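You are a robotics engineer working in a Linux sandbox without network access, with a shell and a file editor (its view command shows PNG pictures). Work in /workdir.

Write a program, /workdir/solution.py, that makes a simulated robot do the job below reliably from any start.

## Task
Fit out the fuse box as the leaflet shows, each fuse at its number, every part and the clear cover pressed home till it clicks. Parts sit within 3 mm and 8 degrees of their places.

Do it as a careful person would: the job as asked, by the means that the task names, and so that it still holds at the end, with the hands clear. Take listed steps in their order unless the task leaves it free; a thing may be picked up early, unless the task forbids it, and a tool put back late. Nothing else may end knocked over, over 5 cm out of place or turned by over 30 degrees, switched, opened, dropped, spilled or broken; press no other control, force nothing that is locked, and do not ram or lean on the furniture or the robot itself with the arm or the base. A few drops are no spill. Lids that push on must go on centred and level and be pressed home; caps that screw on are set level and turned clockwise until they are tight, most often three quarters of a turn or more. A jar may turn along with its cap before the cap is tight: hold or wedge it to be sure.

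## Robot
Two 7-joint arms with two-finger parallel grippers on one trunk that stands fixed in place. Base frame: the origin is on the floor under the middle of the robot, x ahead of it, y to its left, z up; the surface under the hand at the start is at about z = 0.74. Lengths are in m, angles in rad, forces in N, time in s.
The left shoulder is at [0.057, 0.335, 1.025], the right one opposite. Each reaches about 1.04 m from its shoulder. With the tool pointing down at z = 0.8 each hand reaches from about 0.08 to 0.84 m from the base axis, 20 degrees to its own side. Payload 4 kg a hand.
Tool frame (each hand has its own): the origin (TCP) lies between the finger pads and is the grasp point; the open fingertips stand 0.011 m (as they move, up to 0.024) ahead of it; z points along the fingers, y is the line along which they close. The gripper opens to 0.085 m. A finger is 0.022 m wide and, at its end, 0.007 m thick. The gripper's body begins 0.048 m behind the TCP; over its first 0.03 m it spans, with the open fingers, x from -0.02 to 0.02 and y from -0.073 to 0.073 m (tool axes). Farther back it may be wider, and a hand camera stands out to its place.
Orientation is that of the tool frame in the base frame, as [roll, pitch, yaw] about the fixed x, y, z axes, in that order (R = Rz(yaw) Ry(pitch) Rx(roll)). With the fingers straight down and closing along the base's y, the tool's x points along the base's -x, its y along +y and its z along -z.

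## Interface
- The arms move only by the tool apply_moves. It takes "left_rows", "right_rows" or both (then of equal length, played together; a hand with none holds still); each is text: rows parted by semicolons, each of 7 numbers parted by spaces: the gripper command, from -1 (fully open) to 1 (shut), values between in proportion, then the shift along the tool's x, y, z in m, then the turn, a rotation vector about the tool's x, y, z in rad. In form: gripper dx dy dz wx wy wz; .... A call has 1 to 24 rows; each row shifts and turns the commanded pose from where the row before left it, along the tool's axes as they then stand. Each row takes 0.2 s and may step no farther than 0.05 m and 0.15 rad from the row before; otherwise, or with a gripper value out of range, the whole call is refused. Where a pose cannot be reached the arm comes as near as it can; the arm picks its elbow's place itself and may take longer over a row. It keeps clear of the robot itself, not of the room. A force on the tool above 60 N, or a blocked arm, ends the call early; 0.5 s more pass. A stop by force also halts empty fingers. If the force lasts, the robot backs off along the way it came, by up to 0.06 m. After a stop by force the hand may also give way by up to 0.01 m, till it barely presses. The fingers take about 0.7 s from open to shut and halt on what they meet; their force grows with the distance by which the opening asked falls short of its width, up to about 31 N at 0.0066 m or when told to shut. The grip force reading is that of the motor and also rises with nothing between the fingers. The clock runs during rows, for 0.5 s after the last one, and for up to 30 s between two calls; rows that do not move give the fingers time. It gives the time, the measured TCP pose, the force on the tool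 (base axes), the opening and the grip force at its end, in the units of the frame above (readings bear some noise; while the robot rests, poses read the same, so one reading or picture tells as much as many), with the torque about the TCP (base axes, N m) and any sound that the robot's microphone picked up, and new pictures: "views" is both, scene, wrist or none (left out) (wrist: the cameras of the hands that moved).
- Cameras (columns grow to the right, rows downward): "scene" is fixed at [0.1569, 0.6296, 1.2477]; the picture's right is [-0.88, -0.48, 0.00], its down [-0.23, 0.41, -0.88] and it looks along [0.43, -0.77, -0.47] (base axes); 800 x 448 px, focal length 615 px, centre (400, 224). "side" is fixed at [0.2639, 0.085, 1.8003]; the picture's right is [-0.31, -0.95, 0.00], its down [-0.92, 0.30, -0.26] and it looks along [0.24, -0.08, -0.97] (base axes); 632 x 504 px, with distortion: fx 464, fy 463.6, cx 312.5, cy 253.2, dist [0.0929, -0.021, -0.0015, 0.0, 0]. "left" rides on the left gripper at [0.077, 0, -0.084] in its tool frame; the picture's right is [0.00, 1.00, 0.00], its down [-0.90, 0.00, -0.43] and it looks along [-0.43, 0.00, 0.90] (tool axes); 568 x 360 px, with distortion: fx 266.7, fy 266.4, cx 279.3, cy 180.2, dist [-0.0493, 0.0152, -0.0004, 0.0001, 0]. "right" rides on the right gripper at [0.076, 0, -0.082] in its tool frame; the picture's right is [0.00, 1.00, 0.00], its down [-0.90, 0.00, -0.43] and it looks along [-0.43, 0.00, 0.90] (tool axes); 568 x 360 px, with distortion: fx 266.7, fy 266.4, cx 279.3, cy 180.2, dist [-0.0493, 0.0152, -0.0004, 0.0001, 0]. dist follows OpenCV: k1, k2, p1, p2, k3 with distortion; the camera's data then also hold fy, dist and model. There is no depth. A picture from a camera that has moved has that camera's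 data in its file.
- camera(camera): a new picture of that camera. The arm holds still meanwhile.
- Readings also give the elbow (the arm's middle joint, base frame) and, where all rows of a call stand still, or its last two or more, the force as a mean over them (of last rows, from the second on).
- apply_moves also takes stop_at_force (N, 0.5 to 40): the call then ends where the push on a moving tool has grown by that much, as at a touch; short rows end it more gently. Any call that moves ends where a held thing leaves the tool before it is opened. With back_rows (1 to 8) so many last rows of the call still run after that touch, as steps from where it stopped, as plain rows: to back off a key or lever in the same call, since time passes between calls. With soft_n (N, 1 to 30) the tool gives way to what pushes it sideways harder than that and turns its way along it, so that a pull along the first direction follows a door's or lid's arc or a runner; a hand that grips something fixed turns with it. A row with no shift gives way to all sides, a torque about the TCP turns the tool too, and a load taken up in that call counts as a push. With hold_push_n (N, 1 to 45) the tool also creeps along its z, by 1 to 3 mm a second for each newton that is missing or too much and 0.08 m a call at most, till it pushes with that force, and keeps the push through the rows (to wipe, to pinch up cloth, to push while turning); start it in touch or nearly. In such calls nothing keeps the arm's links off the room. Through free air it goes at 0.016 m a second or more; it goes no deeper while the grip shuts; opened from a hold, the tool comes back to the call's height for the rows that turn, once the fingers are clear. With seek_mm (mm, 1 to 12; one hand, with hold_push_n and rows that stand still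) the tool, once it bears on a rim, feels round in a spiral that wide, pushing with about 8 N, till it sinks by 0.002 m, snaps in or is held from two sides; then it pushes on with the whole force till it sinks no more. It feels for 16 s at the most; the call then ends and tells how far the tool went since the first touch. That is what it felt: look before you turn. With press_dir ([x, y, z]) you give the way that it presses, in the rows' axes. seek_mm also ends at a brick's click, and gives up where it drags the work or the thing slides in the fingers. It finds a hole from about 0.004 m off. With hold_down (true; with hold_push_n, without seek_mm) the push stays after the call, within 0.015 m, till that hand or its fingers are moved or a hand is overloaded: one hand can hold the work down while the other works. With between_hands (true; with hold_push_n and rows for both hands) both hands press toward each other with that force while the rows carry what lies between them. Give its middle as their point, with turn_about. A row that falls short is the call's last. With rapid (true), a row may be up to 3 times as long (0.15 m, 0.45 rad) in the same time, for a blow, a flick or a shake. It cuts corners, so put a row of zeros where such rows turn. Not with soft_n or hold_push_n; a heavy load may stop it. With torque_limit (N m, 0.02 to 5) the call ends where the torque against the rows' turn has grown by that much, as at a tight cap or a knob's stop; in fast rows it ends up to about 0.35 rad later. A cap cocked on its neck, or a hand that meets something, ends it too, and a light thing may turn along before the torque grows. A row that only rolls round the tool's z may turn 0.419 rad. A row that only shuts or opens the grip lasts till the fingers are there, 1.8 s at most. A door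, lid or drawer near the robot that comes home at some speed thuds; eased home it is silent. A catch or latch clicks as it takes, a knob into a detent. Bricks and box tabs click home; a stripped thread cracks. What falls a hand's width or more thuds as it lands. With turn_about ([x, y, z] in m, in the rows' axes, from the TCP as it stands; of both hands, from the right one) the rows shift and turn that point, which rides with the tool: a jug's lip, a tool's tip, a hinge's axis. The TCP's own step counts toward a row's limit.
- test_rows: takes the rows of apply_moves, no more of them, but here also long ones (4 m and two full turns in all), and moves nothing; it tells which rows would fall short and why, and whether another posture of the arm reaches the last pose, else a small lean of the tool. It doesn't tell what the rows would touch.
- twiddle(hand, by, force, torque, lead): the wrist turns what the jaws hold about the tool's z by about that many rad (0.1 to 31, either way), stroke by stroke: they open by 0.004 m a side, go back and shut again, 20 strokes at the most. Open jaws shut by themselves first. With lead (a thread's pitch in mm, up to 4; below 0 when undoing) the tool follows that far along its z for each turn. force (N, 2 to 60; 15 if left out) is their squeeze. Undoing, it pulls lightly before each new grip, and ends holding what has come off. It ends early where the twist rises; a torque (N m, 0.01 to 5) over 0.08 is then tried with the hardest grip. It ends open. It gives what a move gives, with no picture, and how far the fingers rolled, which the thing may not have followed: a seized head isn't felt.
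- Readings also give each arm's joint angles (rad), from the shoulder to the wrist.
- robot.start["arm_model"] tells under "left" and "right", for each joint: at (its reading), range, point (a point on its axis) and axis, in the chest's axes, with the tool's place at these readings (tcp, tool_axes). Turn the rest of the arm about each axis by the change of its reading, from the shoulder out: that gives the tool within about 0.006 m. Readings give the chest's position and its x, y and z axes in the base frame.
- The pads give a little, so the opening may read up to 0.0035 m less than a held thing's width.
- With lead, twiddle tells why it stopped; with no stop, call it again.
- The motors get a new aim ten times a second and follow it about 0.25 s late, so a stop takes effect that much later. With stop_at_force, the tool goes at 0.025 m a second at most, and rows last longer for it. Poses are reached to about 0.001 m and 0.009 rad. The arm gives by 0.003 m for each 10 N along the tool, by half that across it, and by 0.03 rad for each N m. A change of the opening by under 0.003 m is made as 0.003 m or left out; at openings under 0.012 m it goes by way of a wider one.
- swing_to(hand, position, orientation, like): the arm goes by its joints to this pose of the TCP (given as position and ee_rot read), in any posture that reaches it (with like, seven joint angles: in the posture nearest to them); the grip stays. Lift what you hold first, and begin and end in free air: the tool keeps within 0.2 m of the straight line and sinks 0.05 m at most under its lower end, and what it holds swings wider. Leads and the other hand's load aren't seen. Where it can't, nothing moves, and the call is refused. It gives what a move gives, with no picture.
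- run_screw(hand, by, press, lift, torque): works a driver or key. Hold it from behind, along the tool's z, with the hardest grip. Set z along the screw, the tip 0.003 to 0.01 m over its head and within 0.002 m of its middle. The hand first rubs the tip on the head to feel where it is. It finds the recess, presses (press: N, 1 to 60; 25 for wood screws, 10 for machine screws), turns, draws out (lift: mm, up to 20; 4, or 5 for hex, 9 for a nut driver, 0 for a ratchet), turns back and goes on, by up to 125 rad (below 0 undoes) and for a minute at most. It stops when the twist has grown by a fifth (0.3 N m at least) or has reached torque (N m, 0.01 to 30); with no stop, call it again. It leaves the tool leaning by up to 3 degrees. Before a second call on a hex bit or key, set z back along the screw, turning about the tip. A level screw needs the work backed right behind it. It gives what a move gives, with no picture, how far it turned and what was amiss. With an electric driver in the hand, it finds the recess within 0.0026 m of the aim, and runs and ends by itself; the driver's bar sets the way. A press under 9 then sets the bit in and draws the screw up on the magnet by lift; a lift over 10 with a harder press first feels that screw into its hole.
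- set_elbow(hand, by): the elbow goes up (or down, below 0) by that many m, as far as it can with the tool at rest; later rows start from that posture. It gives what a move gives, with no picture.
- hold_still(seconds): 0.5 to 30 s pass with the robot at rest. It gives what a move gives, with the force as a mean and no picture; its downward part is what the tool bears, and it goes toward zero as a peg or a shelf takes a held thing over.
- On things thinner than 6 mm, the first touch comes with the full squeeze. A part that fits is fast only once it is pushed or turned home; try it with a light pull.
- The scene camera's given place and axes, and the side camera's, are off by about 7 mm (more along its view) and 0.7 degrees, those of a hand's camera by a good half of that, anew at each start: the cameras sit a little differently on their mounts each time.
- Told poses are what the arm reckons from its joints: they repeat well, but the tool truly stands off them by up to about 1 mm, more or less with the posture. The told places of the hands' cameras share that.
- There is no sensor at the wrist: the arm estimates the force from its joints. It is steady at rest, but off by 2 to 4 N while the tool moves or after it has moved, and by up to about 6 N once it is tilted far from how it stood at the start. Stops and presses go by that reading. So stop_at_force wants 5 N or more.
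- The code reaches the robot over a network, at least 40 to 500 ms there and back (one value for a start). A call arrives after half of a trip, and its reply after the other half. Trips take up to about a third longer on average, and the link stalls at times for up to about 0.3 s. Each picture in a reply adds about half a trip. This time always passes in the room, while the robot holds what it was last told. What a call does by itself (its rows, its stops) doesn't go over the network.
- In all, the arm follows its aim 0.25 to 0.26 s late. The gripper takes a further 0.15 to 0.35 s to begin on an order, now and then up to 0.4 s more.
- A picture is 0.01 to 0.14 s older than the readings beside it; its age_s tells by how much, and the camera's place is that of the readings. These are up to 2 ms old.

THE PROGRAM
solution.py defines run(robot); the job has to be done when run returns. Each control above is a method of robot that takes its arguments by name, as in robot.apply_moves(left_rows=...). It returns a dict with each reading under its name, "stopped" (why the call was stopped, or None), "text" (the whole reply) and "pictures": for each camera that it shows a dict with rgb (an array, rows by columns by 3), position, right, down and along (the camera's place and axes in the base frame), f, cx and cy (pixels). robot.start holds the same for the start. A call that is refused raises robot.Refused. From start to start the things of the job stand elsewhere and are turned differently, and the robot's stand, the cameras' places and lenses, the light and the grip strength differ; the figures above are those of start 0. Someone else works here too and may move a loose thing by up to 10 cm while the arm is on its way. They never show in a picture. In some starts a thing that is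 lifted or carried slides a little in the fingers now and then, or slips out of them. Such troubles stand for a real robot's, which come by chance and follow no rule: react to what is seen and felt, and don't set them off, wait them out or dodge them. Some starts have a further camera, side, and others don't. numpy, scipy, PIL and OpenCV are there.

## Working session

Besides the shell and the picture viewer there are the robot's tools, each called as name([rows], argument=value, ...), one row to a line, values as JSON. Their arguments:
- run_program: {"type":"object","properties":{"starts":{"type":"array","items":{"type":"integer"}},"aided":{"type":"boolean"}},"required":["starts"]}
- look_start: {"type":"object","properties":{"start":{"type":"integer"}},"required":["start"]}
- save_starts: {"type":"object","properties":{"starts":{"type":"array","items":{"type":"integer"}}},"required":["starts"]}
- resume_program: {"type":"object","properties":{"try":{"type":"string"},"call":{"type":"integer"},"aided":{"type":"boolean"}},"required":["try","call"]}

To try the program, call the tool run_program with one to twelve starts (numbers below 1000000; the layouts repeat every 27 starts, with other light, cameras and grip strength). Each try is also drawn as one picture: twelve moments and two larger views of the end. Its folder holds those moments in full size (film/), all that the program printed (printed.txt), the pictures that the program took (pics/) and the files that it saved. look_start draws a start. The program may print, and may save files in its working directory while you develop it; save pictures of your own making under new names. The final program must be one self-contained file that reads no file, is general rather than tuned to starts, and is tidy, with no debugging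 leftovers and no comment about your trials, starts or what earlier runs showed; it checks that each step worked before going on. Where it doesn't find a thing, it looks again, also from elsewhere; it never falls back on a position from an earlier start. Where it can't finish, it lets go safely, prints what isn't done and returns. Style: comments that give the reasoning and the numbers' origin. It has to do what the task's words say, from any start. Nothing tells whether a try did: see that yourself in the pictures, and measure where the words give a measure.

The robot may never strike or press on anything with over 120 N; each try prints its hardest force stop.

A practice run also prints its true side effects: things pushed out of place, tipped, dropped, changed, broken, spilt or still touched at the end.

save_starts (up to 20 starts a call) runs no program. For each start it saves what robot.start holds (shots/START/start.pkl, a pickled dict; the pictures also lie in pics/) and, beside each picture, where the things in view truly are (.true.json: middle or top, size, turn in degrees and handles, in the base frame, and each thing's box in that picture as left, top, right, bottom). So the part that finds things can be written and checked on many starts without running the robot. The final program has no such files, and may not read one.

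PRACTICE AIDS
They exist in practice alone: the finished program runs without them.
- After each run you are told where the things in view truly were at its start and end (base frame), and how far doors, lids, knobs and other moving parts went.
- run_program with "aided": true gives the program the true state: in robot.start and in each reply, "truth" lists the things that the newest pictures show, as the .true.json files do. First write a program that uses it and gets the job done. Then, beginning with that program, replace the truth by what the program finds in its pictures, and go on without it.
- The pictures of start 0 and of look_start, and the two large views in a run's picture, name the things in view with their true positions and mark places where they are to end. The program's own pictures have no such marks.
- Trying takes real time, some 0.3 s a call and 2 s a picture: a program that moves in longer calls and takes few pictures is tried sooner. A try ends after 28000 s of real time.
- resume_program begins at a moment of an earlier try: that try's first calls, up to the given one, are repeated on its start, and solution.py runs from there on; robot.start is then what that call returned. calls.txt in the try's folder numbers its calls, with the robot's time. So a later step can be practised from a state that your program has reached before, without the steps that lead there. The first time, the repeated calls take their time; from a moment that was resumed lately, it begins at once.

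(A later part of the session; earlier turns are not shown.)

```bash
cd /workdir && cat src/e_parts.py src/f_bench.py
```

```text
# ---------------------------------------------------------------- the parts

class Kind:
    """A kind of part, with sizes in mm as measured in close pictures. Its frame has the origin in
    the middle of the body, x along the width, y through the thickness and z away from the pins."""

    def __init__(self, name, colours, size, pins, grip, force):
        self.name, self.colours = name, colours
        self.size = np.array(size) * MM
        self.width, self.thickness, self.height = self.size
        self.body = Shape(np.eye(4), self.size / 2)
        pins = Shape.spans(*pins).moved(frame(-Z * self.height / 2)) if pins else Shape()
        self.shape = self.body + pins
        self.looks = [(self.body, colours, 0), (pins, METAL, 0)]      # what a camera sees: shape, colours, how much higher
        self.pin_length = -self.shape.corners()[:, 2].min() - self.height / 2
        self.radius = np.linalg.norm(self.shape.corners(), axis=1).max()
        self.grip = grip * MM       # how far above the body's foot the fingertips take it
        self.force = force          # a little more than its catch takes (N)
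        self.cloud = np.concatenate([place(pose, grid(*[np.linspace(-1, 1, 9)] * 3) * half)
                                     for pose, half in zip(self.shape.poses, self.shape.halves)])


def blades(inner, outer, length, rows=(0,)):
    return [((side * inner, side * outer), (y - 0.6, y + 0.6), (-length, 0)) for side in (-1, 1) for y in rows]


FUSES = {amps: Kind(f"{colour} {amps} A fuse", {colour: 1, "white": 0.4}, (19.6, 5.6, 13.3),
                    blades(1.7, 7.4, 6.7), 10.5, 14)
         for amps, colour in {30: "green", 20: "yellow", 15: "blue", 10: "red", 5: "orange", 3: "purple"}.items()}
BLACK_RELAY, WHITE_RELAY = (Kind(f"{name} relay", {name: 1, "grey": grey}, (22, 15, 25.3),
                                 blades(2.1, 8, 7.7, (-4, 4)), 18, 20)
                            for name, grey in (("black", 0.45), ("white", 0.6)))
IGNITER = Kind("igniter", {"blue": 1}, (53.3, 24, 35.5), [((-14.5, 14.5), (-6, 6), (-11.5, 0))], 20, 24)
DIODE = Kind("diode", {"brown": 1}, (18, 10.6, 17), blades(1.7, 7.2, 7), 12, 18)
FLASHER = Kind("flasher", dict(white=1, grey=1, black=0.7), (28, 28, 33), blades(1.7, 9.1, 9), 20, 18)
# Its can mirrors the wood, but for a band of 45 degrees to either side of the top. From any side that
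# band looks like a thinner can (radius times sin 45), which lies a third of the radius higher.
FLASHER.looks = [(Can.spans(((-10.5, 10.5), (-10.5, 10.5), (-11.5, 16))), FLASHER.colours, 4 * MM),
                 (Can.spans(((-14, 14), (-14, 14), (16, 16.5))), NEUTRAL | dict(wood=0.5), 0),
                 (Can.spans(((-14.5, 14.5), (-14.5, 14.5), (-16.5, -11.5))), dict(black=1, grey=0.3), 0),
                 (FLASHER.looks[1][0], METAL | dict(black=0.55, wood=0.35), 0)]
COVER = Kind("cover", dict(grey=1, white=1, blue=0.5), (31, 135, 27), [], 15, 24)      # the blue plate shows through it
COVER.looks = [(Shape.spans(((-15.5, 15.5), (-67.5, 67.5), (12, 13.5))), COVER.colours, 0)]        # its walls hardly show
KINDS = [*FUSES.values(), BLACK_RELAY, WHITE_RELAY, FLASHER, IGNITER, DIODE, COVER]
LOOKALIKES = [(BLACK_RELAY, WHITE_RELAY, FLASHER, COVER), (FUSES[15], IGNITER)]

# The ways to rest on a level top; where the pins point sideways, they point along y.
FLAT, UPRIGHT, HEAD_DOWN = frame(turn=X * np.pi / 2), np.eye(4), frame(turn=X * np.pi)
ON_EDGE = FLAT @ frame(turn=Z * np.pi / 2)
HALF_TURN = frame(turn=Z * np.pi)       # every part looks and fits the same after this
PLAUSIBLE = 0.55        # a guess that stands out less than this from what is round it is dropped
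RANDOM = np.random.default_rng(0)


def resting(kind, rest, floor):
    """The pose of a part that rests that way on the floor. On a rack, an upright one has its pins in a slot."""
    bearing = kind.body if rest is UPRIGHT and floor > TABLE + 12 * MM else kind.shape
    return shifted(rest, Z * (floor - bearing.moved(rest).corners()[:, 2].min()))


class Sight:
    """The pixels of one view round a place, as rays, and how well each suits each piece of a part."""

    def __init__(self, view, kind, middle, bench):
        pitch, reach = place(inverse(view.pose), middle)[2] / view.focal[0], 1.25 * kind.radius + 6 * MM
        stride = int(reach / pitch / 60) + 1
        columns, rows = (np.arange(max(at - reach / pitch, 0), min(at + reach / pitch, size), stride).astype(int)
                         for at, size in zip(view.pixels(middle), view.size))
        patch = np.ix_(rows, columns)
        self.eye, self.kind, self.rays = view.eye, kind, view.rays(grid(rows, columns)[:, ::-1])
        self.pixel_area = (stride * pitch) ** 2

        def depth(shape):
            return (shape.near(middle, 2 * reach) + view.fingers).depths(self.eye, self.rays).min(0)

        @functools.cache
        def shown(name):
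            """How likely each ray shows this material, and the same where no known thing could have given it."""
            share = cv2.GaussianBlur(view.shows({name: 1}), (0, 0), 0.8)[patch].ravel()
            return np.array([share, share * np.isinf(depth(bench.lookalikes(view, name)))])

        self.screen, self.suits = depth(bench.fixtures()), []
        for _, colours, _ in kind.looks:
            suit, telling = 2 * sum(shown(name) * weight for name, weight in colours.items()) - 1
            self.suits.append(np.maximum(np.minimum(suit, 0), telling))

    def covered(self, poses, picks=slice(None), grown=0.0):
        """For each piece of the part and each pose, the rays that meet this piece first."""
        rays = self.rays[picks]
        depths = np.array([shape.grown(grown).moved(shifted(poses, Z * lift)).depths(self.eye, rays)
                           .reshape(-1, len(shape.poses), len(rays)).min(1) for shape, _, lift in self.kind.looks])
        return (depths == depths.min(0)) & (depths < self.screen[picks])

    def scores(self, poses, picks=slice(None)):
        """The area that suits the part at each pose, less the area that doesn't."""
        return self.pixel_area * sum(hit @ suit[picks] for hit, suit in zip(self.covered(poses, picks), self.suits))

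    def ranks(self, poses):
        """Like scores, but quicker: only a sample of the rays on which the poses differ is cast."""
        hits = self.covered(poses[:6])
        picks = np.flatnonzero((hits != hits[:, :1]).any((0, 1)))
        return max(1, len(picks) / 400) * self.scores(poses, RANDOM.permutation(np.r_[picks, 0])[:400])

    def contrast(self, pose):
        """The area of the body that is in sight, and how much better its colour suits there than
        in a band round it (1 at best)."""
        inside = self.covered(pose)[0, 0]
        near, far = (self.covered(pose, grown=by * MM).any((0, 1)) for by in (2, 5))
        inner, outer = (self.suits[0][zone].sum() / max(zone.sum(), 1) for zone in (inside, far & ~near))
        return inside.sum() * self.pixel_area, (inner - outer) / 2


def polish(sights, pose, axes, spread, rounds, fault=lambda poses: 0):
    """Improves a pose by the cross-entropy method: random steps (mm and degrees, in the given axes,
    about the part's middle), of which the best set the next round's middle and spread."""
    pivot = frame(pose[:3, 3], turn_of(axes))

    def stepped(steps):
        return pivot @ frame(steps[..., :3], steps[..., 3:]) @ inverse(pivot) @ pose

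    mean, scatter = np.zeros(6), np.diag((spread * np.repeat([MM, DEG], 3)) ** 2)
    for _ in range(rounds):
        steps = RANDOM.multivariate_normal(np.zeros(6), scatter, 24, method="eigh", check_valid="ignore")
        steps = np.stack([steps, -steps], 1).reshape(-1, 6)
        poses = stepped(mean + steps)
        best = steps[np.argsort(fault(poses) - sum(sight.ranks(poses) for sight in sights))[:10]]
        mean, scatter = mean + best.mean(0), 0.3 * scatter + 0.7 * best.T @ best / len(best)
    return stepped(mean)


class Part:
    """A loose part near a place, with the pose that suits the three best views of it."""

    def __init__(self, kind, middle, views, bench, careful=False):
        self.kind, self.inspected = kind, careful
        self.views = sorted((view for view in views if view.faces(middle)), key=lambda view: view.rating(middle))[:3]
        sights = [Sight(view, kind, middle, bench) for view in self.views]
        fixtures = bench.fixtures().near(middle, 3 * kind.radius)

        def scores(poses):
            return sum(sight.scores(poses) for sight in sights)

        def merit(fit):
            # Nearly all parts lie flat, so another way of resting has to suit a twentieth better.
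            return scores(fit[0])[0] * (1 if fit[2] is FLAT else 0.95)

        floor = 1 - fixtures.depths(np.r_[middle[:2], 1], -Z[None]).min()
        floors = {floor, bench.table} if floor > TABLE + 5 * MM else {floor}
        rests = [UPRIGHT] if kind is COVER else [FLAT, UPRIGHT, HEAD_DOWN] + [ON_EDGE] * (kind is not FLASHER)
        headings = frame(np.r_[middle[:2], 0], np.outer(np.arange(0, 180, 15) * DEG, Z))
        roll, shift, fits = 30 * (kind is FLASHER), 2 + 0.08 * kind.radius / MM, []
        for rest, floor in itertools.product(rests, floors):
            pose = resting(kind, rest, floor)
            first = headings[sum(sight.ranks(headings @ pose) for sight in sights).argmax()]
            # The body's outline hardly tells which end has the pins, so all four ways get a chance.
            for quarter in range(4 if abs(rest[2, 2]) < 0.5 else 1):
                axes = first @ frame(turn=Z * quarter * np.pi / 2)
                spread = [shift, shift, 0, 0, roll * (rest is FLAT), 8]
                fits.append((polish(sights, axes @ pose, axes, spread, 4), rest is FLAT, rest))
        likely = sorted(fits, key=merit)[-4:]
        fits = [(polish(sights, pose, level_axes(pose), [0.8, 0.8, 0, 0, roll * flat / 2, 2], 8), flat, rest)
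                for pose, flat, rest in likely[-2:]]
        self.pose, _, self.rest = max(fits, key=merit)
        self.crowded = kind.shape.gaps(self.pose, (RACKS + HARDWARE).moved(bench.box))[0] < 3 * MM
        if self.crowded and len(sights) > 1 and careful:
            # It may lean on what it touches. It can neither sink into that nor float above it.
            slotless = (TABLE_TOP + HARDWARE).moved(bench.box).near(middle, 3 * kind.radius)

            def fault(poses):
                sunk = -np.minimum(kind.body.gaps(poses, fixtures), kind.shape.gaps(poses, slotless))
                afloat = kind.shape.gaps(poses, fixtures)
                return len(sights) * kind.radius * (1.5 * np.maximum(sunk - MM, 0) + 0.7 * np.maximum(afloat - MM, 0))

            poses = np.array([polish(sights, shifted(pose, 3 * MM * Z), np.eye(4), [2, 2, 2.5, 18, 18, 8], 16, fault)
                              for pose, _, _ in likely + fits])
            worth = scores(poses) - fault(poses)
            if worth.max() > 1.03 * (scores(self.pose) - fault(self.pose))[0]:
                self.pose, self.rest = poses[worth.argmax()], None
        if kind is FLASHER and careful:
            self.find_roll(sights)
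        self.score = scores(self.pose)[0] / len(sights)
        self.area, self.quality = self.standing_out(sights)

    def find_roll(self, sights):
        """Turns the flasher about its axis till its blades fit. Each view may be shifted a little by itself."""
        shifts = frame(grid(*[(-0.7 * MM, 0, 0.7 * MM)] * 2, [0]))
        foot = place(self.pose, -Z * self.kind.height / 2)
        for rolls in (np.arange(-90, 90, 10), np.arange(-12, 13, 2)):
            poses, total = self.pose @ frame(turn=np.outer(rolls * DEG, Z)), 0
            for sight in sights:
                picks = np.linalg.norm(np.cross(unit(sight.rays), foot - sight.eye), axis=1) < 15 * MM
                if picks.any():
                    total = total + np.max([sight.scores(shift @ poses, picks) for shift in shifts], 0)
            self.pose = poses[np.convolve(np.pad(total, 1, "edge"), (1, 2, 1), "valid").argmax()]

    def standing_out(self, sights):
        areas, contrasts = np.transpose([sight.contrast(self.pose) for sight in sights])
        return areas.max(), areas @ contrasts / max(areas.sum(), 1e-9)

    def track(self, view, bench):
        """Trims the pose to a new close view. Gives whether the part lies as was thought."""
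        sight, before = Sight(view, self.kind, self.middle, bench), self.pose
        self.pose = polish([sight], before, np.eye(4), [1.5, 1.5, 0, 0, 0, 3], 10)
        distance, angle = apart(before, self.pose)
        if distance > 6 * MM or angle > 12 * DEG or self.standing_out([sight])[1] < 0.45:
            return False
        if self.inspected or self.kind is COVER:
            return True
        # Seen from afar, the wrong side may have been taken for the one with the pins.
        turned = frame(self.middle, np.outer((1, 2, 3), Z * np.pi / 2)) @ shifted(self.pose, -self.middle)
        rivals = np.array([polish([sight], pose, np.eye(4), [1.5, 1.5, 0, 0, 0, 1], 4) for pose in turned])
        sights = [sight] + [Sight(earlier, self.kind, self.middle, bench) for earlier in self.views]
        own, *others = sum(sight.scores(np.r_[[self.pose], rivals]) for sight in sights)
        return own > 0.98 * max(others)

    def doubt(self):
        """Notes that its pose is not to be relied on till it has been looked at closely again."""
        self.rest, self.inspected = None, False

    @property
    def lies_free(self):
        """Whether it rests on the open table in its usual way."""
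        return self.rest is (UPRIGHT if self.kind is COVER else FLAT) and not self.crowded

    @property
    def needs_a_look(self):
        """Whether the pose, or the kind, may be wrong. A plainly seen part stands out by 0.8 or more."""
        return not self.inspected and (not self.lies_free or self.kind is FLASHER or self.quality < 0.75)

    @property
    def middle(self):
        return self.pose[:3, 3]

    def shape(self):
        return self.kind.shape.moved(self.pose)

    def overlaps(self, other):
        return self.kind.body.gaps(self.pose, other.shape())[0] < -3 * MM


def has_shifted(view, kind, pose):
    """Whether a fuse that is held upright has slid or turned in the fingers. Down the picture its side
    and its top are two bands on the table; their bounds tell its place, and their widths its turn."""
    across, up = view.tool[:3, 1], pose[:3, 2]
    near = np.cross(up, across)
    near *= np.sign(near @ (view.eye - pose[:3, 3]))
    slides, turns = grid(np.arange(-8, 8, 0.1) * MM, np.arange(-30, 18) * DEG).T
    poses = frame(pose[:3, 3] + np.outer(slides, up), np.outer(turns, np.cross(near, up)))
    edges = np.array([near * y * kind.thickness / 2 + up * z * kind.height / 2 for y, z in ((1, -1), (1, 1), (-1, 1))])
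    bounds = view.pixels(edges @ poses[:, :3, :3].transpose(0, 2, 1) + poses[:, None, :3, 3])[..., 1]
    rows = np.arange(bounds.min() - 2, bounds.max() + 2, 0.1)
    columns = view.pixels(pose[:3, 3] + np.outer(np.linspace(-0.4, 0.4, 17) * kind.width, across))[:, 0]
    tones = np.median(np.log(view.colours(np.stack(np.meshgrid(columns, rows), -1)) + 15), 1)
    tones -= 0.6 * tones.mean(1, keepdims=True)     # hue counts for more than brightness
    sums = np.cumsum(np.r_[[np.zeros(3)], tones - tones.mean(0)], 0)
    bounds = np.pad(np.searchsorted(rows, bounds), ((0, 0), (1, 1)), constant_values=(0, len(rows)))
    best = ((np.diff(sums[bounds], axis=1) ** 2).sum(-1) / np.maximum(np.diff(bounds), 1)).sum(1).argmax()
    # Blur widens the bright top, so that a fuse that sits true reads as -1.8 +- 0.9 mm and -9 +- 1.5 degrees.
    return abs(slides[best] + 1.8 * MM) > 4 * MM or abs(turns[best] + 9 * DEG) > 4.5 * DEG


def level_axes(pose):
    """Level axes whose y points the way of the part's pins or, if it stands, of its own y."""
    way = -pose[:3, 2] if abs(pose[2, 2]) < 0.9 else pose[:3, 1]
    return frame(turn=Z * np.arctan2(-way[0], way[1]))


# ---------------------------------------------------------------- the bench

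LEAFLET_WIDTH, LEAFLET_HEIGHT, LEAFLET_LEAN = 0.424, 0.30, 25 * DEG


class Bench:
    """All that is known of the table: the box with its fixtures, the leaflet and the loose parts."""

    def __init__(self, box, unseated):
        self.box, self.table = box, box[2, 3] - BOX_HEIGHT
        self.leaflet, self.loose = Shape(), []
        self.seated, self.unseated = [], unseated       # (kind, pose) of the parts that are in; the others' kinds

    def seat(self, kind, pose):
        self.seated.append((kind, pose))
        self.unseated.remove(kind)
        self.loose = [part for part in self.loose if part.kind in self.unseated]

    def furniture(self):
        """All that stays in place on the table."""
        return sum((kind.body.moved(pose) for kind, pose in self.seated), (HARDWARE + RACKS).moved(self.box)) + self.leaflet

    def fixtures(self):
        return self.furniture() + TABLE_TOP.moved(self.box)

    def clutter(self, but=None):
        return sum((part.shape() for part in self.loose if part is not but), Shape())

    def lookalikes(self, view, colour):
        """The known things that may show this colour."""
        known = [(shape.moved(self.box), colours) for shape, colours in BOX_LOOKS]
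        known += [(kind.body.moved(pose), kind.colours | NEUTRAL) for kind, pose in self.seated]
        return sum((shape for shape, colours in known if colour in colours), view.fingers + self.leaflet).grown(1.2 * MM)

    def find_leaflet(self, views):
        """Finds its lower edge: the longest straight line behind the box where wood gives way to paper."""
        xs, ys = np.arange(self.box[0, 3] + 0.125, 1.05, 2 * MM), np.arange(-0.7, 0.7, 4 * MM)
        points = []
        for view in views:
            wood, paper = (view.plan(view.shows(names), frame(Z * TABLE), xs, ys) > 0.5
                           for names in (dict(wood=1), dict(white=1, grey=1)))
            rows, columns = np.nonzero(wood[:-4] & paper[2:-2] & paper[4:])
            edge = np.c_[xs[rows + 1], ys[columns], np.full(len(rows), TABLE)]
            points.append(edge[view.sees(edge)])
        points, lines = np.concatenate(points), []
        for yaw in np.arange(-30, 30, 0.5) * DEG:
            local = place(frame(turn=-Z * yaw), points)
            counts, bounds = np.histogram(local[:, 0], np.arange(0.3, 1.4, 4 * MM))
            lines.append((counts.max(), yaw, local[np.abs(local[:, 0] - bounds[counts.argmax()] - 2 * MM) < 4 * MM]))
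        count, yaw, line = max(lines, key=lambda entry: entry[0])
        if count < 50:
            return False
        # Of the points on that line, those of the leaflet are the most that its width can span.
        along = np.sort(line[:, 1])
        ends = np.searchsorted(along, along + LEAFLET_WIDTH + 4 * MM)
        first = (ends - np.arange(len(along))).argmax()
        a, b = along[first], along[ends[first] - 1]
        foot = frame(turn=Z * yaw) @ frame((np.median(line[:, 0]), (a + b) / 2, TABLE))
        half = max(LEAFLET_WIDTH - (b - a) / 2, LEAFLET_WIDTH / 2) + 3 * MM
        # It stands like a tent, so all that is behind its face counts as solid.
        face = foot @ frame(turn=Y * LEAFLET_LEAN) @ frame((0.11, 0, LEAFLET_HEIGHT / 2))
        self.leaflet = Shape(face, (0.11, half, LEAFLET_HEIGHT / 2))
        return True

    def blobs(self, view, wanted):
        """The kind and place of each patch in the view that has a kind's colour, about its size
        and, but for the wanted kind, wood round it."""
        pitch = 2 * MM
        xs, ys = (np.arange(-0.3, 0.3, pitch) + at for at in view.eye[:2])
        points = np.stack(np.meshgrid(xs, ys, TABLE, indexing="ij"), -1)[:, :, 0]
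        spots = np.float32(view.pixels(points))
        inside = ((spots > 1) & (spots < view.size - 2)).all(-1)
        plans = {name: cv2.remap(view.shows({name: 1}), spots, None, cv2.INTER_LINEAR) * inside for name in MATERIALS}
        wood = plans.pop("wood")
        for name, plan in plans.items():
            shown = plan > 0.05
            plan[shown] *= ~self.lookalikes(view, name).grown(MM).hides(points[shown], view.eye)
        for kind in dict.fromkeys(self.unseated):
            colour = sum(plans[name] * weight for name, weight in kind.colours.items())
            core = np.ones((int(kind.size.min() * 0.45 / pitch) + 1,) * 2)
            _, labels, stats, centres = cv2.connectedComponentsWithStats(
                cv2.morphologyEx(np.uint8(colour > 0.42), cv2.MORPH_OPEN, core))
            faces = np.prod(kind.size) / kind.size
            areas = stats[:, cv2.CC_STAT_AREA] * pitch ** 2
            least = faces.max() if kind is COVER or kind is FLASHER else faces.min()
            for label in np.flatnonzero((0.35 * least < areas) & (areas < 2 * faces.sum())):
                patch = labels == label
                near, far = (cv2.dilate(np.uint8(patch), np.ones((size, size))) for size in (5, 15))
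                on_wood = kind is wanted or wood[far > near].mean() > 0.2
                if colour[patch].mean() - 2 * colour[far > near].mean() < 0.45 or not on_wood:
                    continue
                column, row = centres[label]
                ray = np.array([[xs[0] + row * pitch, ys[0] + column * pitch, TABLE]]) - view.eye
                raised = self.fixtures().moved(frame(Z * max(kind.size.min() / 2, 5 * MM)))
                middle = view.eye + ray[0] * raised.depths(view.eye, ray).min(initial=1)
                if view.faces(middle):
                    yield kind, middle

    def notice(self, views, but=None, wanted=None):
        """Brings the list of loose parts up to date with these views. A wanted kind may also claim
        what has passed for another kind so far; a close look has to settle that."""
        for part in [part for part in self.loose if part is not but]:
            sights = [Sight(view, part.kind, part.middle, self) for view in views if view.faces(part.middle)]
            area, quality = part.standing_out(sights) if sights else (0, 1)
            if area > 0.6 * part.area and quality < 0.4:
                self.loose.remove(part)

        def claims(kind):
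            return [part for part in self.loose if kind is not wanted or part.kind is kind or part.inspected]

        found = []
        blobs = [(view, kind, middle) for view in views for kind, middle in self.blobs(view, wanted)]
        for view, kind, middle in sorted(blobs, key=lambda blob: blob[0].rating(blob[2])):
            known = claims(kind) + [part for part in found if part.kind is kind and part.quality > PLAUSIBLE]
            if not any(part.shape().near(middle, 4 * MM).poses.size or part.shape().hides(middle[None], view.eye)[0]
                       for part in known):
                found.append(Part(kind, middle, views, self))
        # Where two guesses claim one patch, the one that explains more of it wins.
        for part in sorted(found, key=lambda part: -part.score):
            if part.quality > PLAUSIBLE and not any(map(part.overlaps, claims(part.kind))):
                if any(map(part.overlaps, self.loose)):
                    part.doubt()
                self.loose.append(part)

    def settle(self, part, views):
        """Replaces a guess by what these close views show in its place. Gives that part, or None."""
        self.loose.remove(part)
        if not any(view.faces(part.middle) for view in views):
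            return None
        rivals = [kind for group in LOOKALIKES if part.kind in group for kind in group if kind in self.unseated]
        kind = max(rivals, key=lambda kind: Part(kind, part.middle, views, self).score) if rivals[1:] else part.kind
        found = Part(kind, part.middle, views, self, careful=True)
        if found.quality > PLAUSIBLE and np.linalg.norm((found.middle - part.middle)[:2]) < 1.3 * kind.radius:
            self.loose = [other for other in self.loose if not found.overlaps(other)] + [found]
        else:
            found = None
        self.notice(views, found)
        return found
```

```bash
cd /workdir && cat src/g_grips.py; sed -n 1,215p src/h_work.py
```

```text
# ---------------------------------------------------------------- ways to grip

# The parts lie on their sides and go in upright. The hand can lean about 60 degrees with its camera
# on top before it meets the table, so it picks at 60 and is left with 30 for putting in.
SEATING_LEAN = 30 * DEG
BACK_OFF = frame(-Z * 0.055)        # from here the grasp point is in the middle of the hand's picture
SIDE_ROOM = 6 * MM                  # between each open finger and the part


def seating_grip(kind):
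    """The tool's pose in the frame of a part that is to be put in. For a part that lies with its y
    axis down, one corner of each fingertip is on the table."""
    tool = pointing_down((0, 0, 0), np.pi / 2, 0 if kind is COVER else SEATING_LEAN)
    corner = np.array([0, PAD_HALF_WIDTH if kind is COVER else kind.thickness / 2, kind.grip - kind.height / 2])
    return shifted(tool, corner - place(tool, (-PAD_HALF_WIDTH, 0, tip_reach(kind.width))))


def ready_pose(kind, middle, axes):
    """A part's pose as seating_grip wants it, from its middle and its level axes."""
    return frame(middle) @ axes @ (UPRIGHT if kind is COVER else FLAT @ HALF_TURN)


def cant(kind, poses):
    """How far each pose is tilted from lying flat or, for the cover, from standing."""
    up = poses[..., 2, :3]
    level = up[..., 2] if kind is COVER else np.hypot(up[..., 0], up[..., 1]) if kind is FLASHER else np.abs(up[..., 1])
    return np.arccos(np.clip(level, -1, 1))


def laying_leans(kind, held):
    """(cost, lean) for the two best leans of the hand for putting down what it holds like this.
    A part that is let go within 45 degrees of flat topples flat."""
    leans = np.arange(-60, 46, 2.5)
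    cants = cant(kind, frame(turn=np.outer(np.pi - leans * DEG, Y)) @ held) / DEG
    costs = np.where(cants < 45, cants / 10, 7) + np.abs(leans) / 30
    gentle = np.where(np.abs(leans) <= max(0, abs(leans[costs.argmin()]) - 20), costs, np.inf)
    return [(costs[k], leans[k] * DEG) for k in {costs.argmin(), gentle.argmin()}]


def level_pose(part):
    """The part's pose; for the flasher, which is round, the one whose x axis is level."""
    roll = np.arctan2(-part.pose[2, 0], part.pose[2, 1]) if part.kind is FLASHER else 0
    return part.pose @ frame(turn=Z * roll)


def holds(part, hand, failed):
    """For each direction from which the hand could pinch two opposite faces of the part: the costs
    and the tool's poses for several places and depths, the part's width, and its span between the fingers."""
    kind, pose = part.kind, level_pose(part)
    cloud = place(pose, kind.cloud)
    low, high = np.sort(kind.body.moved(pose).corners()[:, 2])[[0, -1]]
    # The fingertips go down to the body's lowest point, or less far; a tall part is taken by its top 22 mm.
    asides, lifts = grid(np.array([0, -4, 4, -8, 8, -11, 11]) * MM, np.array([0.3, 1.5, 3, 5, 8, 12]) * MM).T
    levels = max(low, high - 0.022) + lifts
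    # With each grip that has failed here, a firm hold counts for more against an easy way to lay the part down.
    failed = [old for old in failed if np.linalg.norm(old[:3, 3] - part.middle) < 0.05]
    care = 1 + len(failed)
    for axis, flip in itertools.product(range(3), (-1, 1)):
        across = flip * pose[:3, axis]
        along = cloud @ across
        width, faces = np.ptp(along), [cloud[side * along > (side * along).max() - 0.1 * MM] for side in (-1, 1)]
        if abs(across[2]) > 0.72 or width > FULL_OPENING - 3 * SIDE_ROOM:
            continue
        down, upright = unit(across * across[2] - Z), frame(part.middle)
        upright[:3, :3] = np.transpose([np.cross(across, down), across, down])
        for lean in (0, -20, 20, -40, 40):
            square = upright @ frame(turn=Y * lean * DEG)
            effort = min(laying_leans(kind, inverse(square) @ pose))[0] / care + abs(lean) / 60 + (axis == 2)
            # Beside a wall or far out, the hand may have to come askew. The squeeze then turns the part.
            for skew, tilt in grid((0, -18, 18, -35, 35), (0, -12, 12)):
                tool = frame(part.middle, Z * skew * DEG) @ shifted(square, -part.middle) @ frame(turn=X * tilt * DEG)
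                spans = place(inverse(tool), kind.shape.moved(pose).corners())[:, 1]
                if not hand.in_reach(tool, -0.01) or np.ptp(spans) > FULL_OPENING - 2 * SIDE_ROOM:
                    continue
                ends = spans.min() - 2 * SIDE_ROOM, spans.max() + 2 * SIDE_ROOM
                tips = place(tool, grid((-PAD_HALF_WIDTH, PAD_HALF_WIDTH), ends, [0]))
                depths = (levels - tips[:, 2].min() - asides * tool[2, 0]) / tool[2, 2]
                # A good grip has much of each face under its pad, and evenly about the part's middle.
                shares, offset = 1, 0
                for x, _, z in (place(inverse(tool), face).T for face in faces):
                    inside = (np.abs(x - asides[:, None]) < PAD_HALF_WIDTH) & (z < depths[:, None] - 0.5 * MM)
                    shares = np.minimum(shares, inside.mean(1) * max(1, np.ptp(x) / (2 * PAD_HALF_WIDTH)))
                    offset = offset + inside @ x / np.maximum(inside.sum(1), 1) / 2
                again = sum(abs(old[:3, 1] @ tool[:3, 1]) > 0.9 and old[:3, 2] @ tool[:3, 2] > 0.96 for old in failed)
                costs = (np.interp(shares, (0.1, 0.35, 1), (9, 3.3, 0)) + np.abs(offset) / (4 * MM)
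                         + effort + abs(skew) / 14 + abs(tilt) / 8 + 2 * again / care)
                tools = tool @ frame(np.c_[asides, np.full(len(asides), sum(ends) / 2), depths - tip_reach(width)])
                fit = ((shares > (0.6 if kind is FLASHER else 0.45 if axis == 2 else 0.12))
                       & hand.in_reach(tools, 3 * MM) & hand.in_reach(tools @ BACK_OFF, 3 * MM))
                if fit.any():
                    yield costs[fit], tools[fit], width, np.ptp(spans)


def fetching_grips(part, hand, obstacles, failed):
    """(cost, tool pose, opening) of the best grips that are clear of the obstacles, cheapest first.
    Those that are like one of the failed tool poses cost more."""
    near, grips = obstacles.near(part.middle, 0.3), []
    for costs, tools, width, span in sorted(holds(part, hand, failed), key=lambda hold: hold[0].min()):
        if len(grips) == 16 and costs.min() > grips[-1][0]:
            break
        best = (np.inf,)
        # Room between the fingers and the part, room round the fingers (mm), and the cost of having so little.
        for inside, outside, narrow in ((6, 4, 0), (4.5, 2.5, 0.6), (3, 1.5, 1.6), (2, 0.5, 3.2)):
            opening = span + 2 * inside * MM
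            shape = finger_shape(opening, width).grown(np.array([outside, outside, 0]) * MM) + HAND_BODY.grown(2 * MM)
            totals = np.where(shape.gaps(tools, near, MM) > 0, costs + narrow, np.inf)
            best = min(best, (totals.min(), tools[totals.argmin()], opening), key=lambda grip: grip[0])
            if best[0] < costs.min() + narrow + 0.6:
                break
        if np.isfinite(best[0]):
            grips = sorted([*grips, best], key=lambda grip: grip[0])[:16]
    return grips


# ---------------------------------------------------------------- the job

# The leaflet's steps in order: what goes in, the middle of its socket's top, and how far above
# that the part's foot is when it is home (mm).
STEPS = [*zip((BLACK_RELAY, WHITE_RELAY, WHITE_RELAY, BLACK_RELAY), RELAY_SOCKETS, [-4.4] * 4),
         (FLASHER, FLASHER_SLOT, 0.7), (IGNITER, IGNITER_SOCKET, 2), (DIODE, DIODE_SLOT, 2),
         *zip((FUSES[amps] for amps in (30, 15, 10, 5, 20, 10, 3, 15)), FUSE_SLOTS, [0.7] * 8),
         (COVER, (0, 0, 0), -6.5)]
DOWN = 2.5 * MM     # a part that is home reads within 1.7 mm of its height; one in its funnel, 3.5 mm higher
ATTEMPTS = 10


class Fitter:
    """Does the job. Either hand fetches a part and lays it in front of the box with its pins to the
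    left; the right hand picks it up from there and puts it in."""

    def __init__(self, robot):
        self.left, self.right = self.hands = Hand(robot, "left"), Hand(robot, "right")
        self.bench = None
        self.last_seen = {}         # for each kind, where a search begins
        self.failed = []            # tool poses of the grips that did not bring their part away

    # ------------------------------------------------------------ getting about

    def obstacles(self, hand, but=None):
        other = self.right if hand is self.left else self.left
        unknown = Shape.spans(((150, 1200), (-900, 900), (700, 800)))     # nothing loose is 60 mm tall
        known = unknown if self.bench is None else self.bench.fixtures() + self.bench.clutter(but)
        return known + other.shape().moved(other.pose)

    def hands_for(self, point):
        """Both hands, the better one for this point first. The right one does all that it reaches with ease."""
        easy = np.linalg.norm((point - self.right.shoulder)[:2]) < 0.62
        return (self.right, self.left) if easy or point[1] < 0 else (self.left, self.right)

    def arrive(self, hand, goal, then=()):
        """Brings the hand to the goal, with the other one out of the way. Gives whether it could."""
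        if not hand.in_reach(np.array([goal, *then])).all():
            return False
        for other in self.hands:
            if other is not hand and not other.at(other.rest):
                other.park(self.obstacles(other))
        obstacles = self.obstacles(hand)
        return hand.shape().gaps(goal, obstacles)[0] > 2 * MM and hand.reach(goal, obstacles, then)

    def first_reached(self, hand, options):
        """Tries the options, each a goal and the poses after it, and again with the arm untwisted."""
        for _ in range(2):
            for number, (goal, *then) in enumerate(options):
                if self.arrive(hand, goal, then):
                    return number
            hand.park(self.obstacles(hand))
        return None

    def park(self):
        for hand in self.hands:
            hand.park(self.obstacles(hand))
        return True

    # ------------------------------------------------------------ looking

    def view_from(self, hand, goal):
        """A list with the picture from that tool pose, or an empty one. Shut fingers would hide its middle."""
        hand.asked = FULL_OPENING
        return [hand.look()] if self.arrive(hand, goal) else []

    def view_of(self, hand, target, distance, yaw, lean):
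        """The same for a target and a side (degrees, for the right hand; mirrored for the left)."""
        return self.view_from(hand, looking_at(target, distance, -hand.side * yaw * DEG, lean * DEG))

    def find_box(self):
        """Finds the box, and with it calibrates both cameras."""
        self.park()
        for x, y in grid((0.58, 0.43, 0.7), (-0.05, 0.15, -0.25)):
            views = self.view_of(self.right, np.array([x, y, TABLE]), 0.32, -180, -30)
            match, box = spot_box(*views) if views else (0, None)
            if match > 0.45:        # the box matches by 0.55 to 0.7, anything else by 0.35 at most
                break
        else:
            raise Setback("it is not to be found")
        rough = frame(np.r_[box[:2, 3], TABLE + BOX_HEIGHT], turn_of(box))
        for hand in (self.right, self.left):
            views = []
            for distance in (0.19, 0.24):
                for yaw, lean in ((-270, 20), (-270, -10), (-180, -25), (-180, -50), (-90, -45), (-90, -10), (0, -5)):
                    views += self.view_of(hand, place(rough, (0.035, -0.04, 0)), distance, yaw, lean)
                box = calibrate(hand, views, rough)
                if box is not None:
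                    break
                hand.park(self.obstacles(hand))
            else:
                raise Setback("too few pictures show it clearly")
            self.bench = self.bench or Bench(box, [kind for kind, _, _ in STEPS])
            rough = frame(np.r_[box[:2, 3], TABLE + BOX_HEIGHT], turn_of(box))
            hand.bias = hand.bias + box[:3, 3] - self.bench.box[:3, 3]
            hand.read(hand.reply)
        return True

    def survey_view(self, spot, again=False):
        """A picture from 0.3 m above the spot, by the hand on that side; the second time from elsewhere."""
        hand = self.hands_for(np.r_[spot, TABLE])[0]
        sides = [(-180, -22), (-180, -40), (-90, -25)] if spot[0] > 0.5 else [(-90, -25), (0, -20), (-180, -10)]
        for yaw, lean in sides[again:]:
            views = self.view_of(hand, np.r_[spot, TABLE], 0.3, yaw, lean)
            if views:
                break
        return views

    def survey(self):
        """Finds the leaflet and the loose parts."""
        views = []
        for spot in ((0.58, 0.12), (0.75, 0.12), (0.75, 0.36), (0.58, 0.36), (0.4, 0.36), (0.4, 0.12), (0.4, -0.1), (0.4, -0.33),
                     (0.4, -0.56), (0.58, -0.56), (0.75, -0.56), (0.75, -0.33), (0.58, -0.33), (0.58, -0.1), (0.75, -0.1)):
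            views += self.survey_view(spot)
        if not self.bench.find_leaflet(views):
            for spot in grid([0.78], (-0.25, 0, 0.25)):
                views += self.survey_view(spot, again=True)
            self.bench.find_leaflet(views)
        self.bench.notice(views)
        return True

    def locate(self, kind):
        """A loose part of this kind whose pose can be relied on. If none is known, the whole table is
        searched twice, from different sides and beginning where one was last seen."""
        spots = grid((0.36, 0.48, 0.6, 0.74), np.arange(-0.6, 0.5, 0.2))
        last = self.last_seen.get(kind, self.bench.box[:3, 3])[:2]
        spots = [last, *spots[np.linalg.norm(spots - last, axis=1).argsort()]]

        def candidates():
            return [part for part in self.bench.loose if part.kind is kind
                    and not (part.needs_a_look and any(np.linalg.norm(part.middle - at) < 0.012 for at in refuted))]

        for again in (False, True):
            refuted = []
            for number, spot in enumerate(spots):
                # A twin that is not accounted for may have fallen onto the socket, so it is sought nearby first.
                while len(candidates()) >= (1 if again or number > 3 else self.bench.unseated.count(kind)):
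                    part = min(candidates(), key=lambda part: np.linalg.norm(part.middle[:2] - last) - 0.3 * part.quality)
                    if not part.needs_a_look:
                        return part
                    refuted.append(part.middle)
                    self.inspect(part)
                self.bench.notice(self.survey_view(spot, again), wanted=kind)
        return None

    def inspect(self, part):
        """Looks at the part closely from three sides."""
        middle, views = part.middle, []
        hand = self.hands_for(middle)[0]
        sides = [*grid(np.arange(-315, 1, 45), (10, -55)), (-180, -25), (-90, -25), (-180, -45), (-135, -40), (-225, -40)]
        goals = [looking_at(middle, 0.18, yaw * DEG, lean * DEG) for yaw, lean in sides]
        fixtures = self.bench.fixtures() + self.bench.clutter(part)
        goals = [goal for goal in goals if not fixtures.hides(middle[None] + 2 * MM * Z, (goal @ CAMERA)[:3, 3])[0]]

        if part.kind is FLASHER:        # its blades show from that end and from the sides only
            goals = [goal for goal in goals if (goal @ CAMERA)[:3, 2] @ part.pose[:3, 2] > -0.25]

        def likeness(goal):
            # The first view is to face the pins, each further one to differ from those before.
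            sight = (goal @ CAMERA)[:3, 2]
            alike = max((sight @ view.pose[:3, 2] for view in views), default=-sight @ part.pose[:3, 2])
            return alike + 0.03 * apart(goal, hand.pose)[1]

        while goals and len(views) < 3:
            views += self.view_from(hand, goals.pop(np.argmin([likeness(goal) for goal in goals])))
        self.bench.settle(part, views)

    # ------------------------------------------------------------ picking up and putting down

    def approach(self, hand, part, grips):
        """Brings the open hand before the first of the grips that it can reach, and looks at the part
        from there. Gives that grip, as the part now lies."""
        hand.asked = grips[0][1]
        number = self.first_reached(hand, [(tool @ BACK_OFF, tool) for tool, _ in grips])
        if number is None:
            return None
        tool, opening = grips[number]
        hand.move(tool @ BACK_OFF, opening=opening)
        view, before = hand.look(), part.pose
        self.last_seen[part.kind] = part.middle
        if not part.track(view, self.bench):
            part.pose = before
            part.doubt()
            raise Setback("it does not lie as was thought")
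        tool = part.pose @ inverse(before) @ tool
        self.bench.notice([view], part)        # its neighbours may have been moved
        if hand.shape().gaps(tool, self.bench.clutter(part))[0] < -2 * MM:
            raise Setback("something has come in the way")
        part.doubt()        # from here on the fingers may shift it
        return tool

    def take(self, hand, part):
        """Shuts the fingers on the part, checks that they hold it, notes how it sits in them and lifts it."""
        kind = part.kind
        hand.move(opening=0)
        pose, level = (inverse(hand.pose) @ pose for pose in (part.pose, level_pose(part)))
        axis = np.abs(level[1, :3]).argmax()
        squaring = np.cross(level[:3, axis] * np.sign(level[1, axis]), Y)
        # The squeeze turns the part square to the pads, or some of the way: the opening tells how far.
        for share in (1, 0.75, 0.5, 0.25, 0):
            turn = frame(pose[:3, 3], squaring * share) @ frame(-pose[:3, 3])
            spans = place(turn @ level, kind.shape.corners())[:, 1]
            if -3.5 * MM < hand.opening - np.ptp(spans) < 2 * MM:
                break
        else:
            hand.move(opening=max(np.ptp(spans), hand.opening) + SIDE_ROOM)
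            raise Setback("the fingers did not close on it as planned")
        hand.kind, hand.held = kind, shifted(turn @ pose, -Y * (spans.min() + spans.max()) / 2)
        hand.taken_at = hand.pose
        hand.draw_up(0.045)
        self.bench.loose.remove(part)

    def fetch(self, part):
```

```bash
cd /workdir && sed -n 215,460p src/h_work.py
```

```text
    def fetch(self, part):
        """Takes the part wherever it lies and lays it ready for the right hand."""
        obstacles, plans = self.bench.clutter(part) + self.bench.furniture(), []
        for hand in self.hands_for(part.middle):
            grips = fetching_grips(part, hand, obstacles, self.failed)
            plans += [(grips[0][0] + 1.5 * len(plans), hand, grips)] if grips else []
        for _, hand, grips in sorted(plans, key=lambda plan: plan[0]):
            tool = self.approach(hand, part, [grip[1:] for grip in grips])
            if tool is not None:
                break
        else:
            part.doubt()
            raise Setback("no hand can get at it")
        self.failed.append(tool)
        over = shifted(tool, Z * 2 * MM)
        hand.move(over @ frame(-Z * min(0.025, part.kind.radius)))
        # Open fingers that straddle a rack meet nothing, and must not sink so far that they shut on it.
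        lower, fixtures = frame(np.outer(np.arange(1, 6), -Z * MM)) @ tool, self.bench.fixtures()
        stopped = finger_shape(hand.opening).grown((-2 * MM, -2 * MM, 0)).gaps(lower, fixtures) < 0
        clear = finger_shape(hand.opening, 0).gaps(lower, self.bench.furniture()) > MM
        if not hand.touch_down(tool, over, farther=np.cumprod(stopped | clear).sum() * MM):
            raise Setback("the fingers met something on the way down")
        self.take(hand, part)
        self.failed.pop()
        self.lay_down(hand)

    def stages(self, kind):
        """(cost, pose) of the free places before the box where the right hand could pick up such a part."""
        hand = self.right
        x, y, heading = grid(np.arange(-0.21, -0.1, 0.02), np.arange(-0.24, 0.22, 0.03), (0, -20, 20)).T
        height = (kind.height if kind is COVER else kind.thickness) / 2
        axes = self.bench.box @ frame(np.c_[x, y, np.full(len(x), height - BOX_HEIGHT)], np.outer(heading * DEG, Z))
        poses = axes @ ready_pose(kind, (0, 0, 0), np.eye(4))
        tools = poses @ seating_grip(kind)
        things = self.bench.clutter() + self.bench.furniture()
        shape = finger_shape(kind.width + 2 * SIDE_ROOM, kind.width) + HAND_BODY
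        room = np.minimum(shape.gaps(tools, things, 0.02), kind.shape.gaps(poses, things, 0.045) - 0.025)
        costs = (np.hypot(axes[:, 0, 3] - 0.42, axes[:, 1, 3] - 0.05) * 8 + np.abs(heading) / 40 + (0.02 - room) * 100
                 + RANDOM.uniform(0, 0.3, len(x)))
        return [(costs[k], axes[k]) for k in costs.argsort() if room[k] > 3 * MM and hand.in_reach(tools[k], 0.04)]

    def lay_down(self, hand):
        """Lays the held part on a free place, and looks how it came to lie."""
        kind, shape, options = hand.kind, hand.shape(), []
        for (cost, stage), (effort, lean), turn in itertools.product(self.stages(kind)[:8], laying_leans(kind, hand.held),
                                                                     (0, -90, 90, 180)):
            tool = pointing_down((0, 0, 0), 0, lean)
            pose = tool @ hand.held
            tool = stage @ frame(turn=Z * turn * DEG) @ inverse(frame(pose[:3, 3]) @ level_axes(pose)) @ tool
            bearing = finger_shape(hand.opening) + kind.shape.moved(hand.held)
            low = bearing.moved(tool).corners()[:, 2].min()
            if kind is FLASHER and cant(kind, pose) < 10 * DEG:
                low = min(finger_shape(hand.opening).moved(tool).corners()[:, 2].min(), stage[2, 3] - kind.width / 2)
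            tool = shifted(tool, Z * (self.bench.table - low))
            options.append((cost + effort + 5 * (turn != 0), tool))
        things = self.bench.clutter() + self.bench.furniture()
        tools = [tool for _, tool in sorted(options, key=lambda option: option[0])
                 if hand.in_reach(tool) and shape.gaps(tool, things)[0] > 8 * MM][:24] + [hand.taken_at]
        number = self.first_reached(hand, [(shifted(tool, Z * 0.03), tool) for tool in tools])
        if number is None:
            raise Setback("there is no place to put it down")
        hand.move(shifted(tools[number], Z * 6 * MM))
        hand.touch_down(tools[number])
        self.last_seen[kind] = (hand.pose @ hand.held)[:3, 3]
        hand.let_go(0.055)
        self.bench.notice([hand.look()])

    def pick(self, part):
        """Takes the part in the seating grip. Gives False, and leaves it, where it doesn't lie ready for that."""
        hand, kind = self.right, part.kind
        if not part.lies_free:
            return False
        axes = level_axes(part.pose)
        axes = axes @ HALF_TURN if kind is COVER and axes[1, 1] < 0 else axes
        tool, opening = ready_pose(kind, part.middle, axes) @ seating_grip(kind), kind.width + 2 * SIDE_ROOM
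        things = self.bench.clutter(part) + self.bench.furniture()
        room = (finger_shape(opening, kind.width) + HAND_BODY).gaps([tool, tool @ BACK_OFF], things).min()
        if axes[1, 1] < 0.6 or room < 2 * MM or not hand.in_reach(tool, 0.02):
            return False
        tool = self.approach(hand, part, [(tool, opening)])
        if tool is None:
            return False
        hand.move(shifted(tool, Z * 6 * MM))
        if kind is COVER:
            hand.move(tool)
        elif not hand.touch_down(tool):
            raise Setback("the fingers met something on the way down")
        self.take(hand, part)
        if kind is not COVER:       # the fingertips' corners and the part's side were both on the table
            corner = place(hand.taken_at, (-PAD_HALF_WIDTH, 0, tip_reach(kind.width)))
            pose = hand.taken_at @ hand.held
            hand.held = inverse(hand.taken_at) @ shifted(pose, Z * (corner[2] + kind.thickness / 2 - pose[2, 3]))
        return True

    # ------------------------------------------------------------ putting in

    def insert(self, home):
        """Pushes the held part into its socket till it clicks, or as far as the grip allows.
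        Gives the tool's pose for the part at home."""
        hand, kind = self.right, self.right.kind
        travel = 22 * MM if kind is COVER else kind.pin_length
        # Of the two ways round, the one with the camera to the right and toward the robot comes first.
        tools = sorted((pose @ inverse(hand.held) for pose in (home, home @ HALF_TURN)), key=lambda tool: tool[:2, 0].sum())
        shape = finger_shape(kind.width) + HAND_BODY.grown(4 * MM)
        tools = [tool for tool in tools if shape.gaps(tool, self.obstacles(hand))[0] > -3 * MM]
        # The part is turned upright before the box, where there is room.
        over, back = Z * (travel + 0.03), X * (self.bench.box[0, 3] - 0.11 - home[0, 3])
        number = self.first_reached(hand, [(shifted(tool, over + back), shifted(tool, over), tool) for tool in tools])
        if number is not None and kind in FUSES.values() and has_shifted(hand.look(), kind, hand.pose @ hand.held):
            raise Setback("it has shifted in the fingers")
        if number is None or self.first_reached(hand, [(shifted(tools[number], over), tools[number])]) is None:
            raise Setback("the arm cannot reach the socket")
        tool = tools[number]

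        def wiggle(force, turn=0):
            middle = frame(home[:3, 3], Z * turn * DEG) @ shifted(hand.pose, -home[:3, 3])
            swing = np.minimum(2 * MM, kind.size / 6)      # a thin part would twist in the fingers
            hand.push(force, *[shifted(middle, swing * way) for way in compass(12)], middle)

        def height():
            return hand.pose[2, 3] - tool[2, 3]

        # The sockets' funnels catch pins that come 1.3 mm off, so places that far round the middle are tried too.
        hand.clicked = False
        for number, aside in enumerate([0 * X, *1.5 * MM * compass(3, RANDOM.uniform(0, 2 * np.pi))]):
            aim = shifted(tool, aside - 0.5 * MM * X + Z * (travel + 3.5 * MM))
            hand.move(aim, step=0.01)
            hand.move(aim)      # a second, short move takes up what friction left of the first
            hand.push(7, steer=0)
            hand.push(kind.force)
            for turn in (0, 4, 4, -12, -4) if kind is FLASHER else (0,):      # its blades' direction is known least well
                if not hand.clicked:
                    wiggle(kind.force, turn)
            if not hand.clicked and height() < 0.75 * travel:
                wiggle(1.4 * kind.force)
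            # Pins that stand beside the slot let the hand sink too, as the part keels over in the fingers.
            astray = np.linalg.norm((hand.pose - tool)[:2, 3]) > 3 * MM
            if hand.clicked or number > 0 and height() < DOWN and not astray:
                return tool
            hand.rise(travel + 0.01 - height())
            if astray:
                break
        hand.move(shifted(tool, over), shifted(tool, over + back))
        raise Setback("it does not go in")

    def press(self, kind, home):
        """Presses on the part's top with the shut fingertips, harder if it hasn't clicked or isn't down.
        Gives how much higher than at home the top was felt."""
        hand = self.right
        tool = pointing_down(place(home, Z * kind.height / 2) + Z * tip_reach(0), turn_of(self.bench.box)[2] + np.pi / 2)
        hand.asked = 0
        for force in (16, 30, 30):
            hand.move(*sweep(hand.pose, shifted(tool, Z * 0.025)))
            hand.move(shifted(tool, Z * 6 * MM))
            hand.push(force)
            excess = hand.pose[2, 3] - tool[2, 3]
            hand.rise(0.045)
            if hand.clicked and excess < DOWN:
                break
        return excess

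    def take_back(self, kind, tool, held):
        """Takes hold of the part again as it was held, and draws it out of its socket."""
        hand = self.right
        hand.asked = kind.width + 2 * 4 * MM
        hand.move(*sweep(hand.pose, shifted(tool, Z * 0.04)))
        hand.move(tool, step=4 * MM, stop_at_force=7)
        hand.move(opening=0)
        if abs(hand.opening - kind.width) < 3 * MM:
            hand.kind, hand.held = kind, held
            hand.draw_up(0.05)
        else:
            hand.let_go(0.05)

    def seat(self, kind, home):
        """One attempt at getting a part of this kind home. Gives False where there is no such part."""
        for _ in range(4):
            part = self.locate(kind)
            if part is None:
                return False
            if self.pick(part):
                break
            self.fetch(part)
        else:
            raise Setback("it will not lie ready")
        tool, held = self.insert(home), self.right.held
        self.right.let_go(kind.height)
        excess = self.press(kind, home)
        if not self.right.clicked or excess > DOWN:
            if excess > -DOWN:      # else it has fallen over
                self.take_back(kind, shifted(tool, Z * excess), held)
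            raise Setback("it did not click home", (kind, home[:3, 3]))
        self.bench.seat(kind, home)
        return True

    # ------------------------------------------------------------ the whole job

    def persist(self, name, step):
        """Tries a step again after each setback, with the hands emptied and clear of the work.
        Gives whether it was done."""
        for _ in range(ATTEMPTS):
            try:
                for hand in self.hands:
                    if hand.pose[2, 3] < 0.83:
                        (hand.draw_up if hand.kind else hand.rise)(0.04)
                    if hand.kind:
                        self.lay_down(hand)
                return step()
            except Setback as setback:
                print(f"{name}: {setback}")
                if setback.lost:
                    self.last_seen.update([setback.lost])
        return False

    def fit_out(self, steps=STEPS):
        """Does the steps in order. Gives those that are not done."""
        undone = []
        for kind, socket, foot in steps:
            home = self.bench.box @ frame(np.array(socket) * MM + Z * (foot * MM + kind.height / 2))
            # The cover stays off while a fuse is missing under it.
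            held_up = kind is COVER and any(step[0] in FUSES.values() for step in undone)
            if held_up or not self.persist(kind.name, functools.partial(self.seat, kind, home)):
                undone.append((kind, socket, foot))
        return undone


def run(robot):
    fitter = Fitter(robot)
    if fitter.persist("fuse box", fitter.find_box) and fitter.persist("survey", fitter.survey):
        undone = fitter.fit_out()
        undone = fitter.fit_out(undone)     # a part that was hemmed in or hidden may lie free by now
        names = ", ".join(kind.name for kind, _, _ in undone)
        print(f"Not fitted: {names}." if undone else "All parts are fitted and have clicked home.")
    else:
        print("Nothing is fitted: the fuse box and its parts could not be made out.")
    fitter.persist("parking", fitter.park)
```

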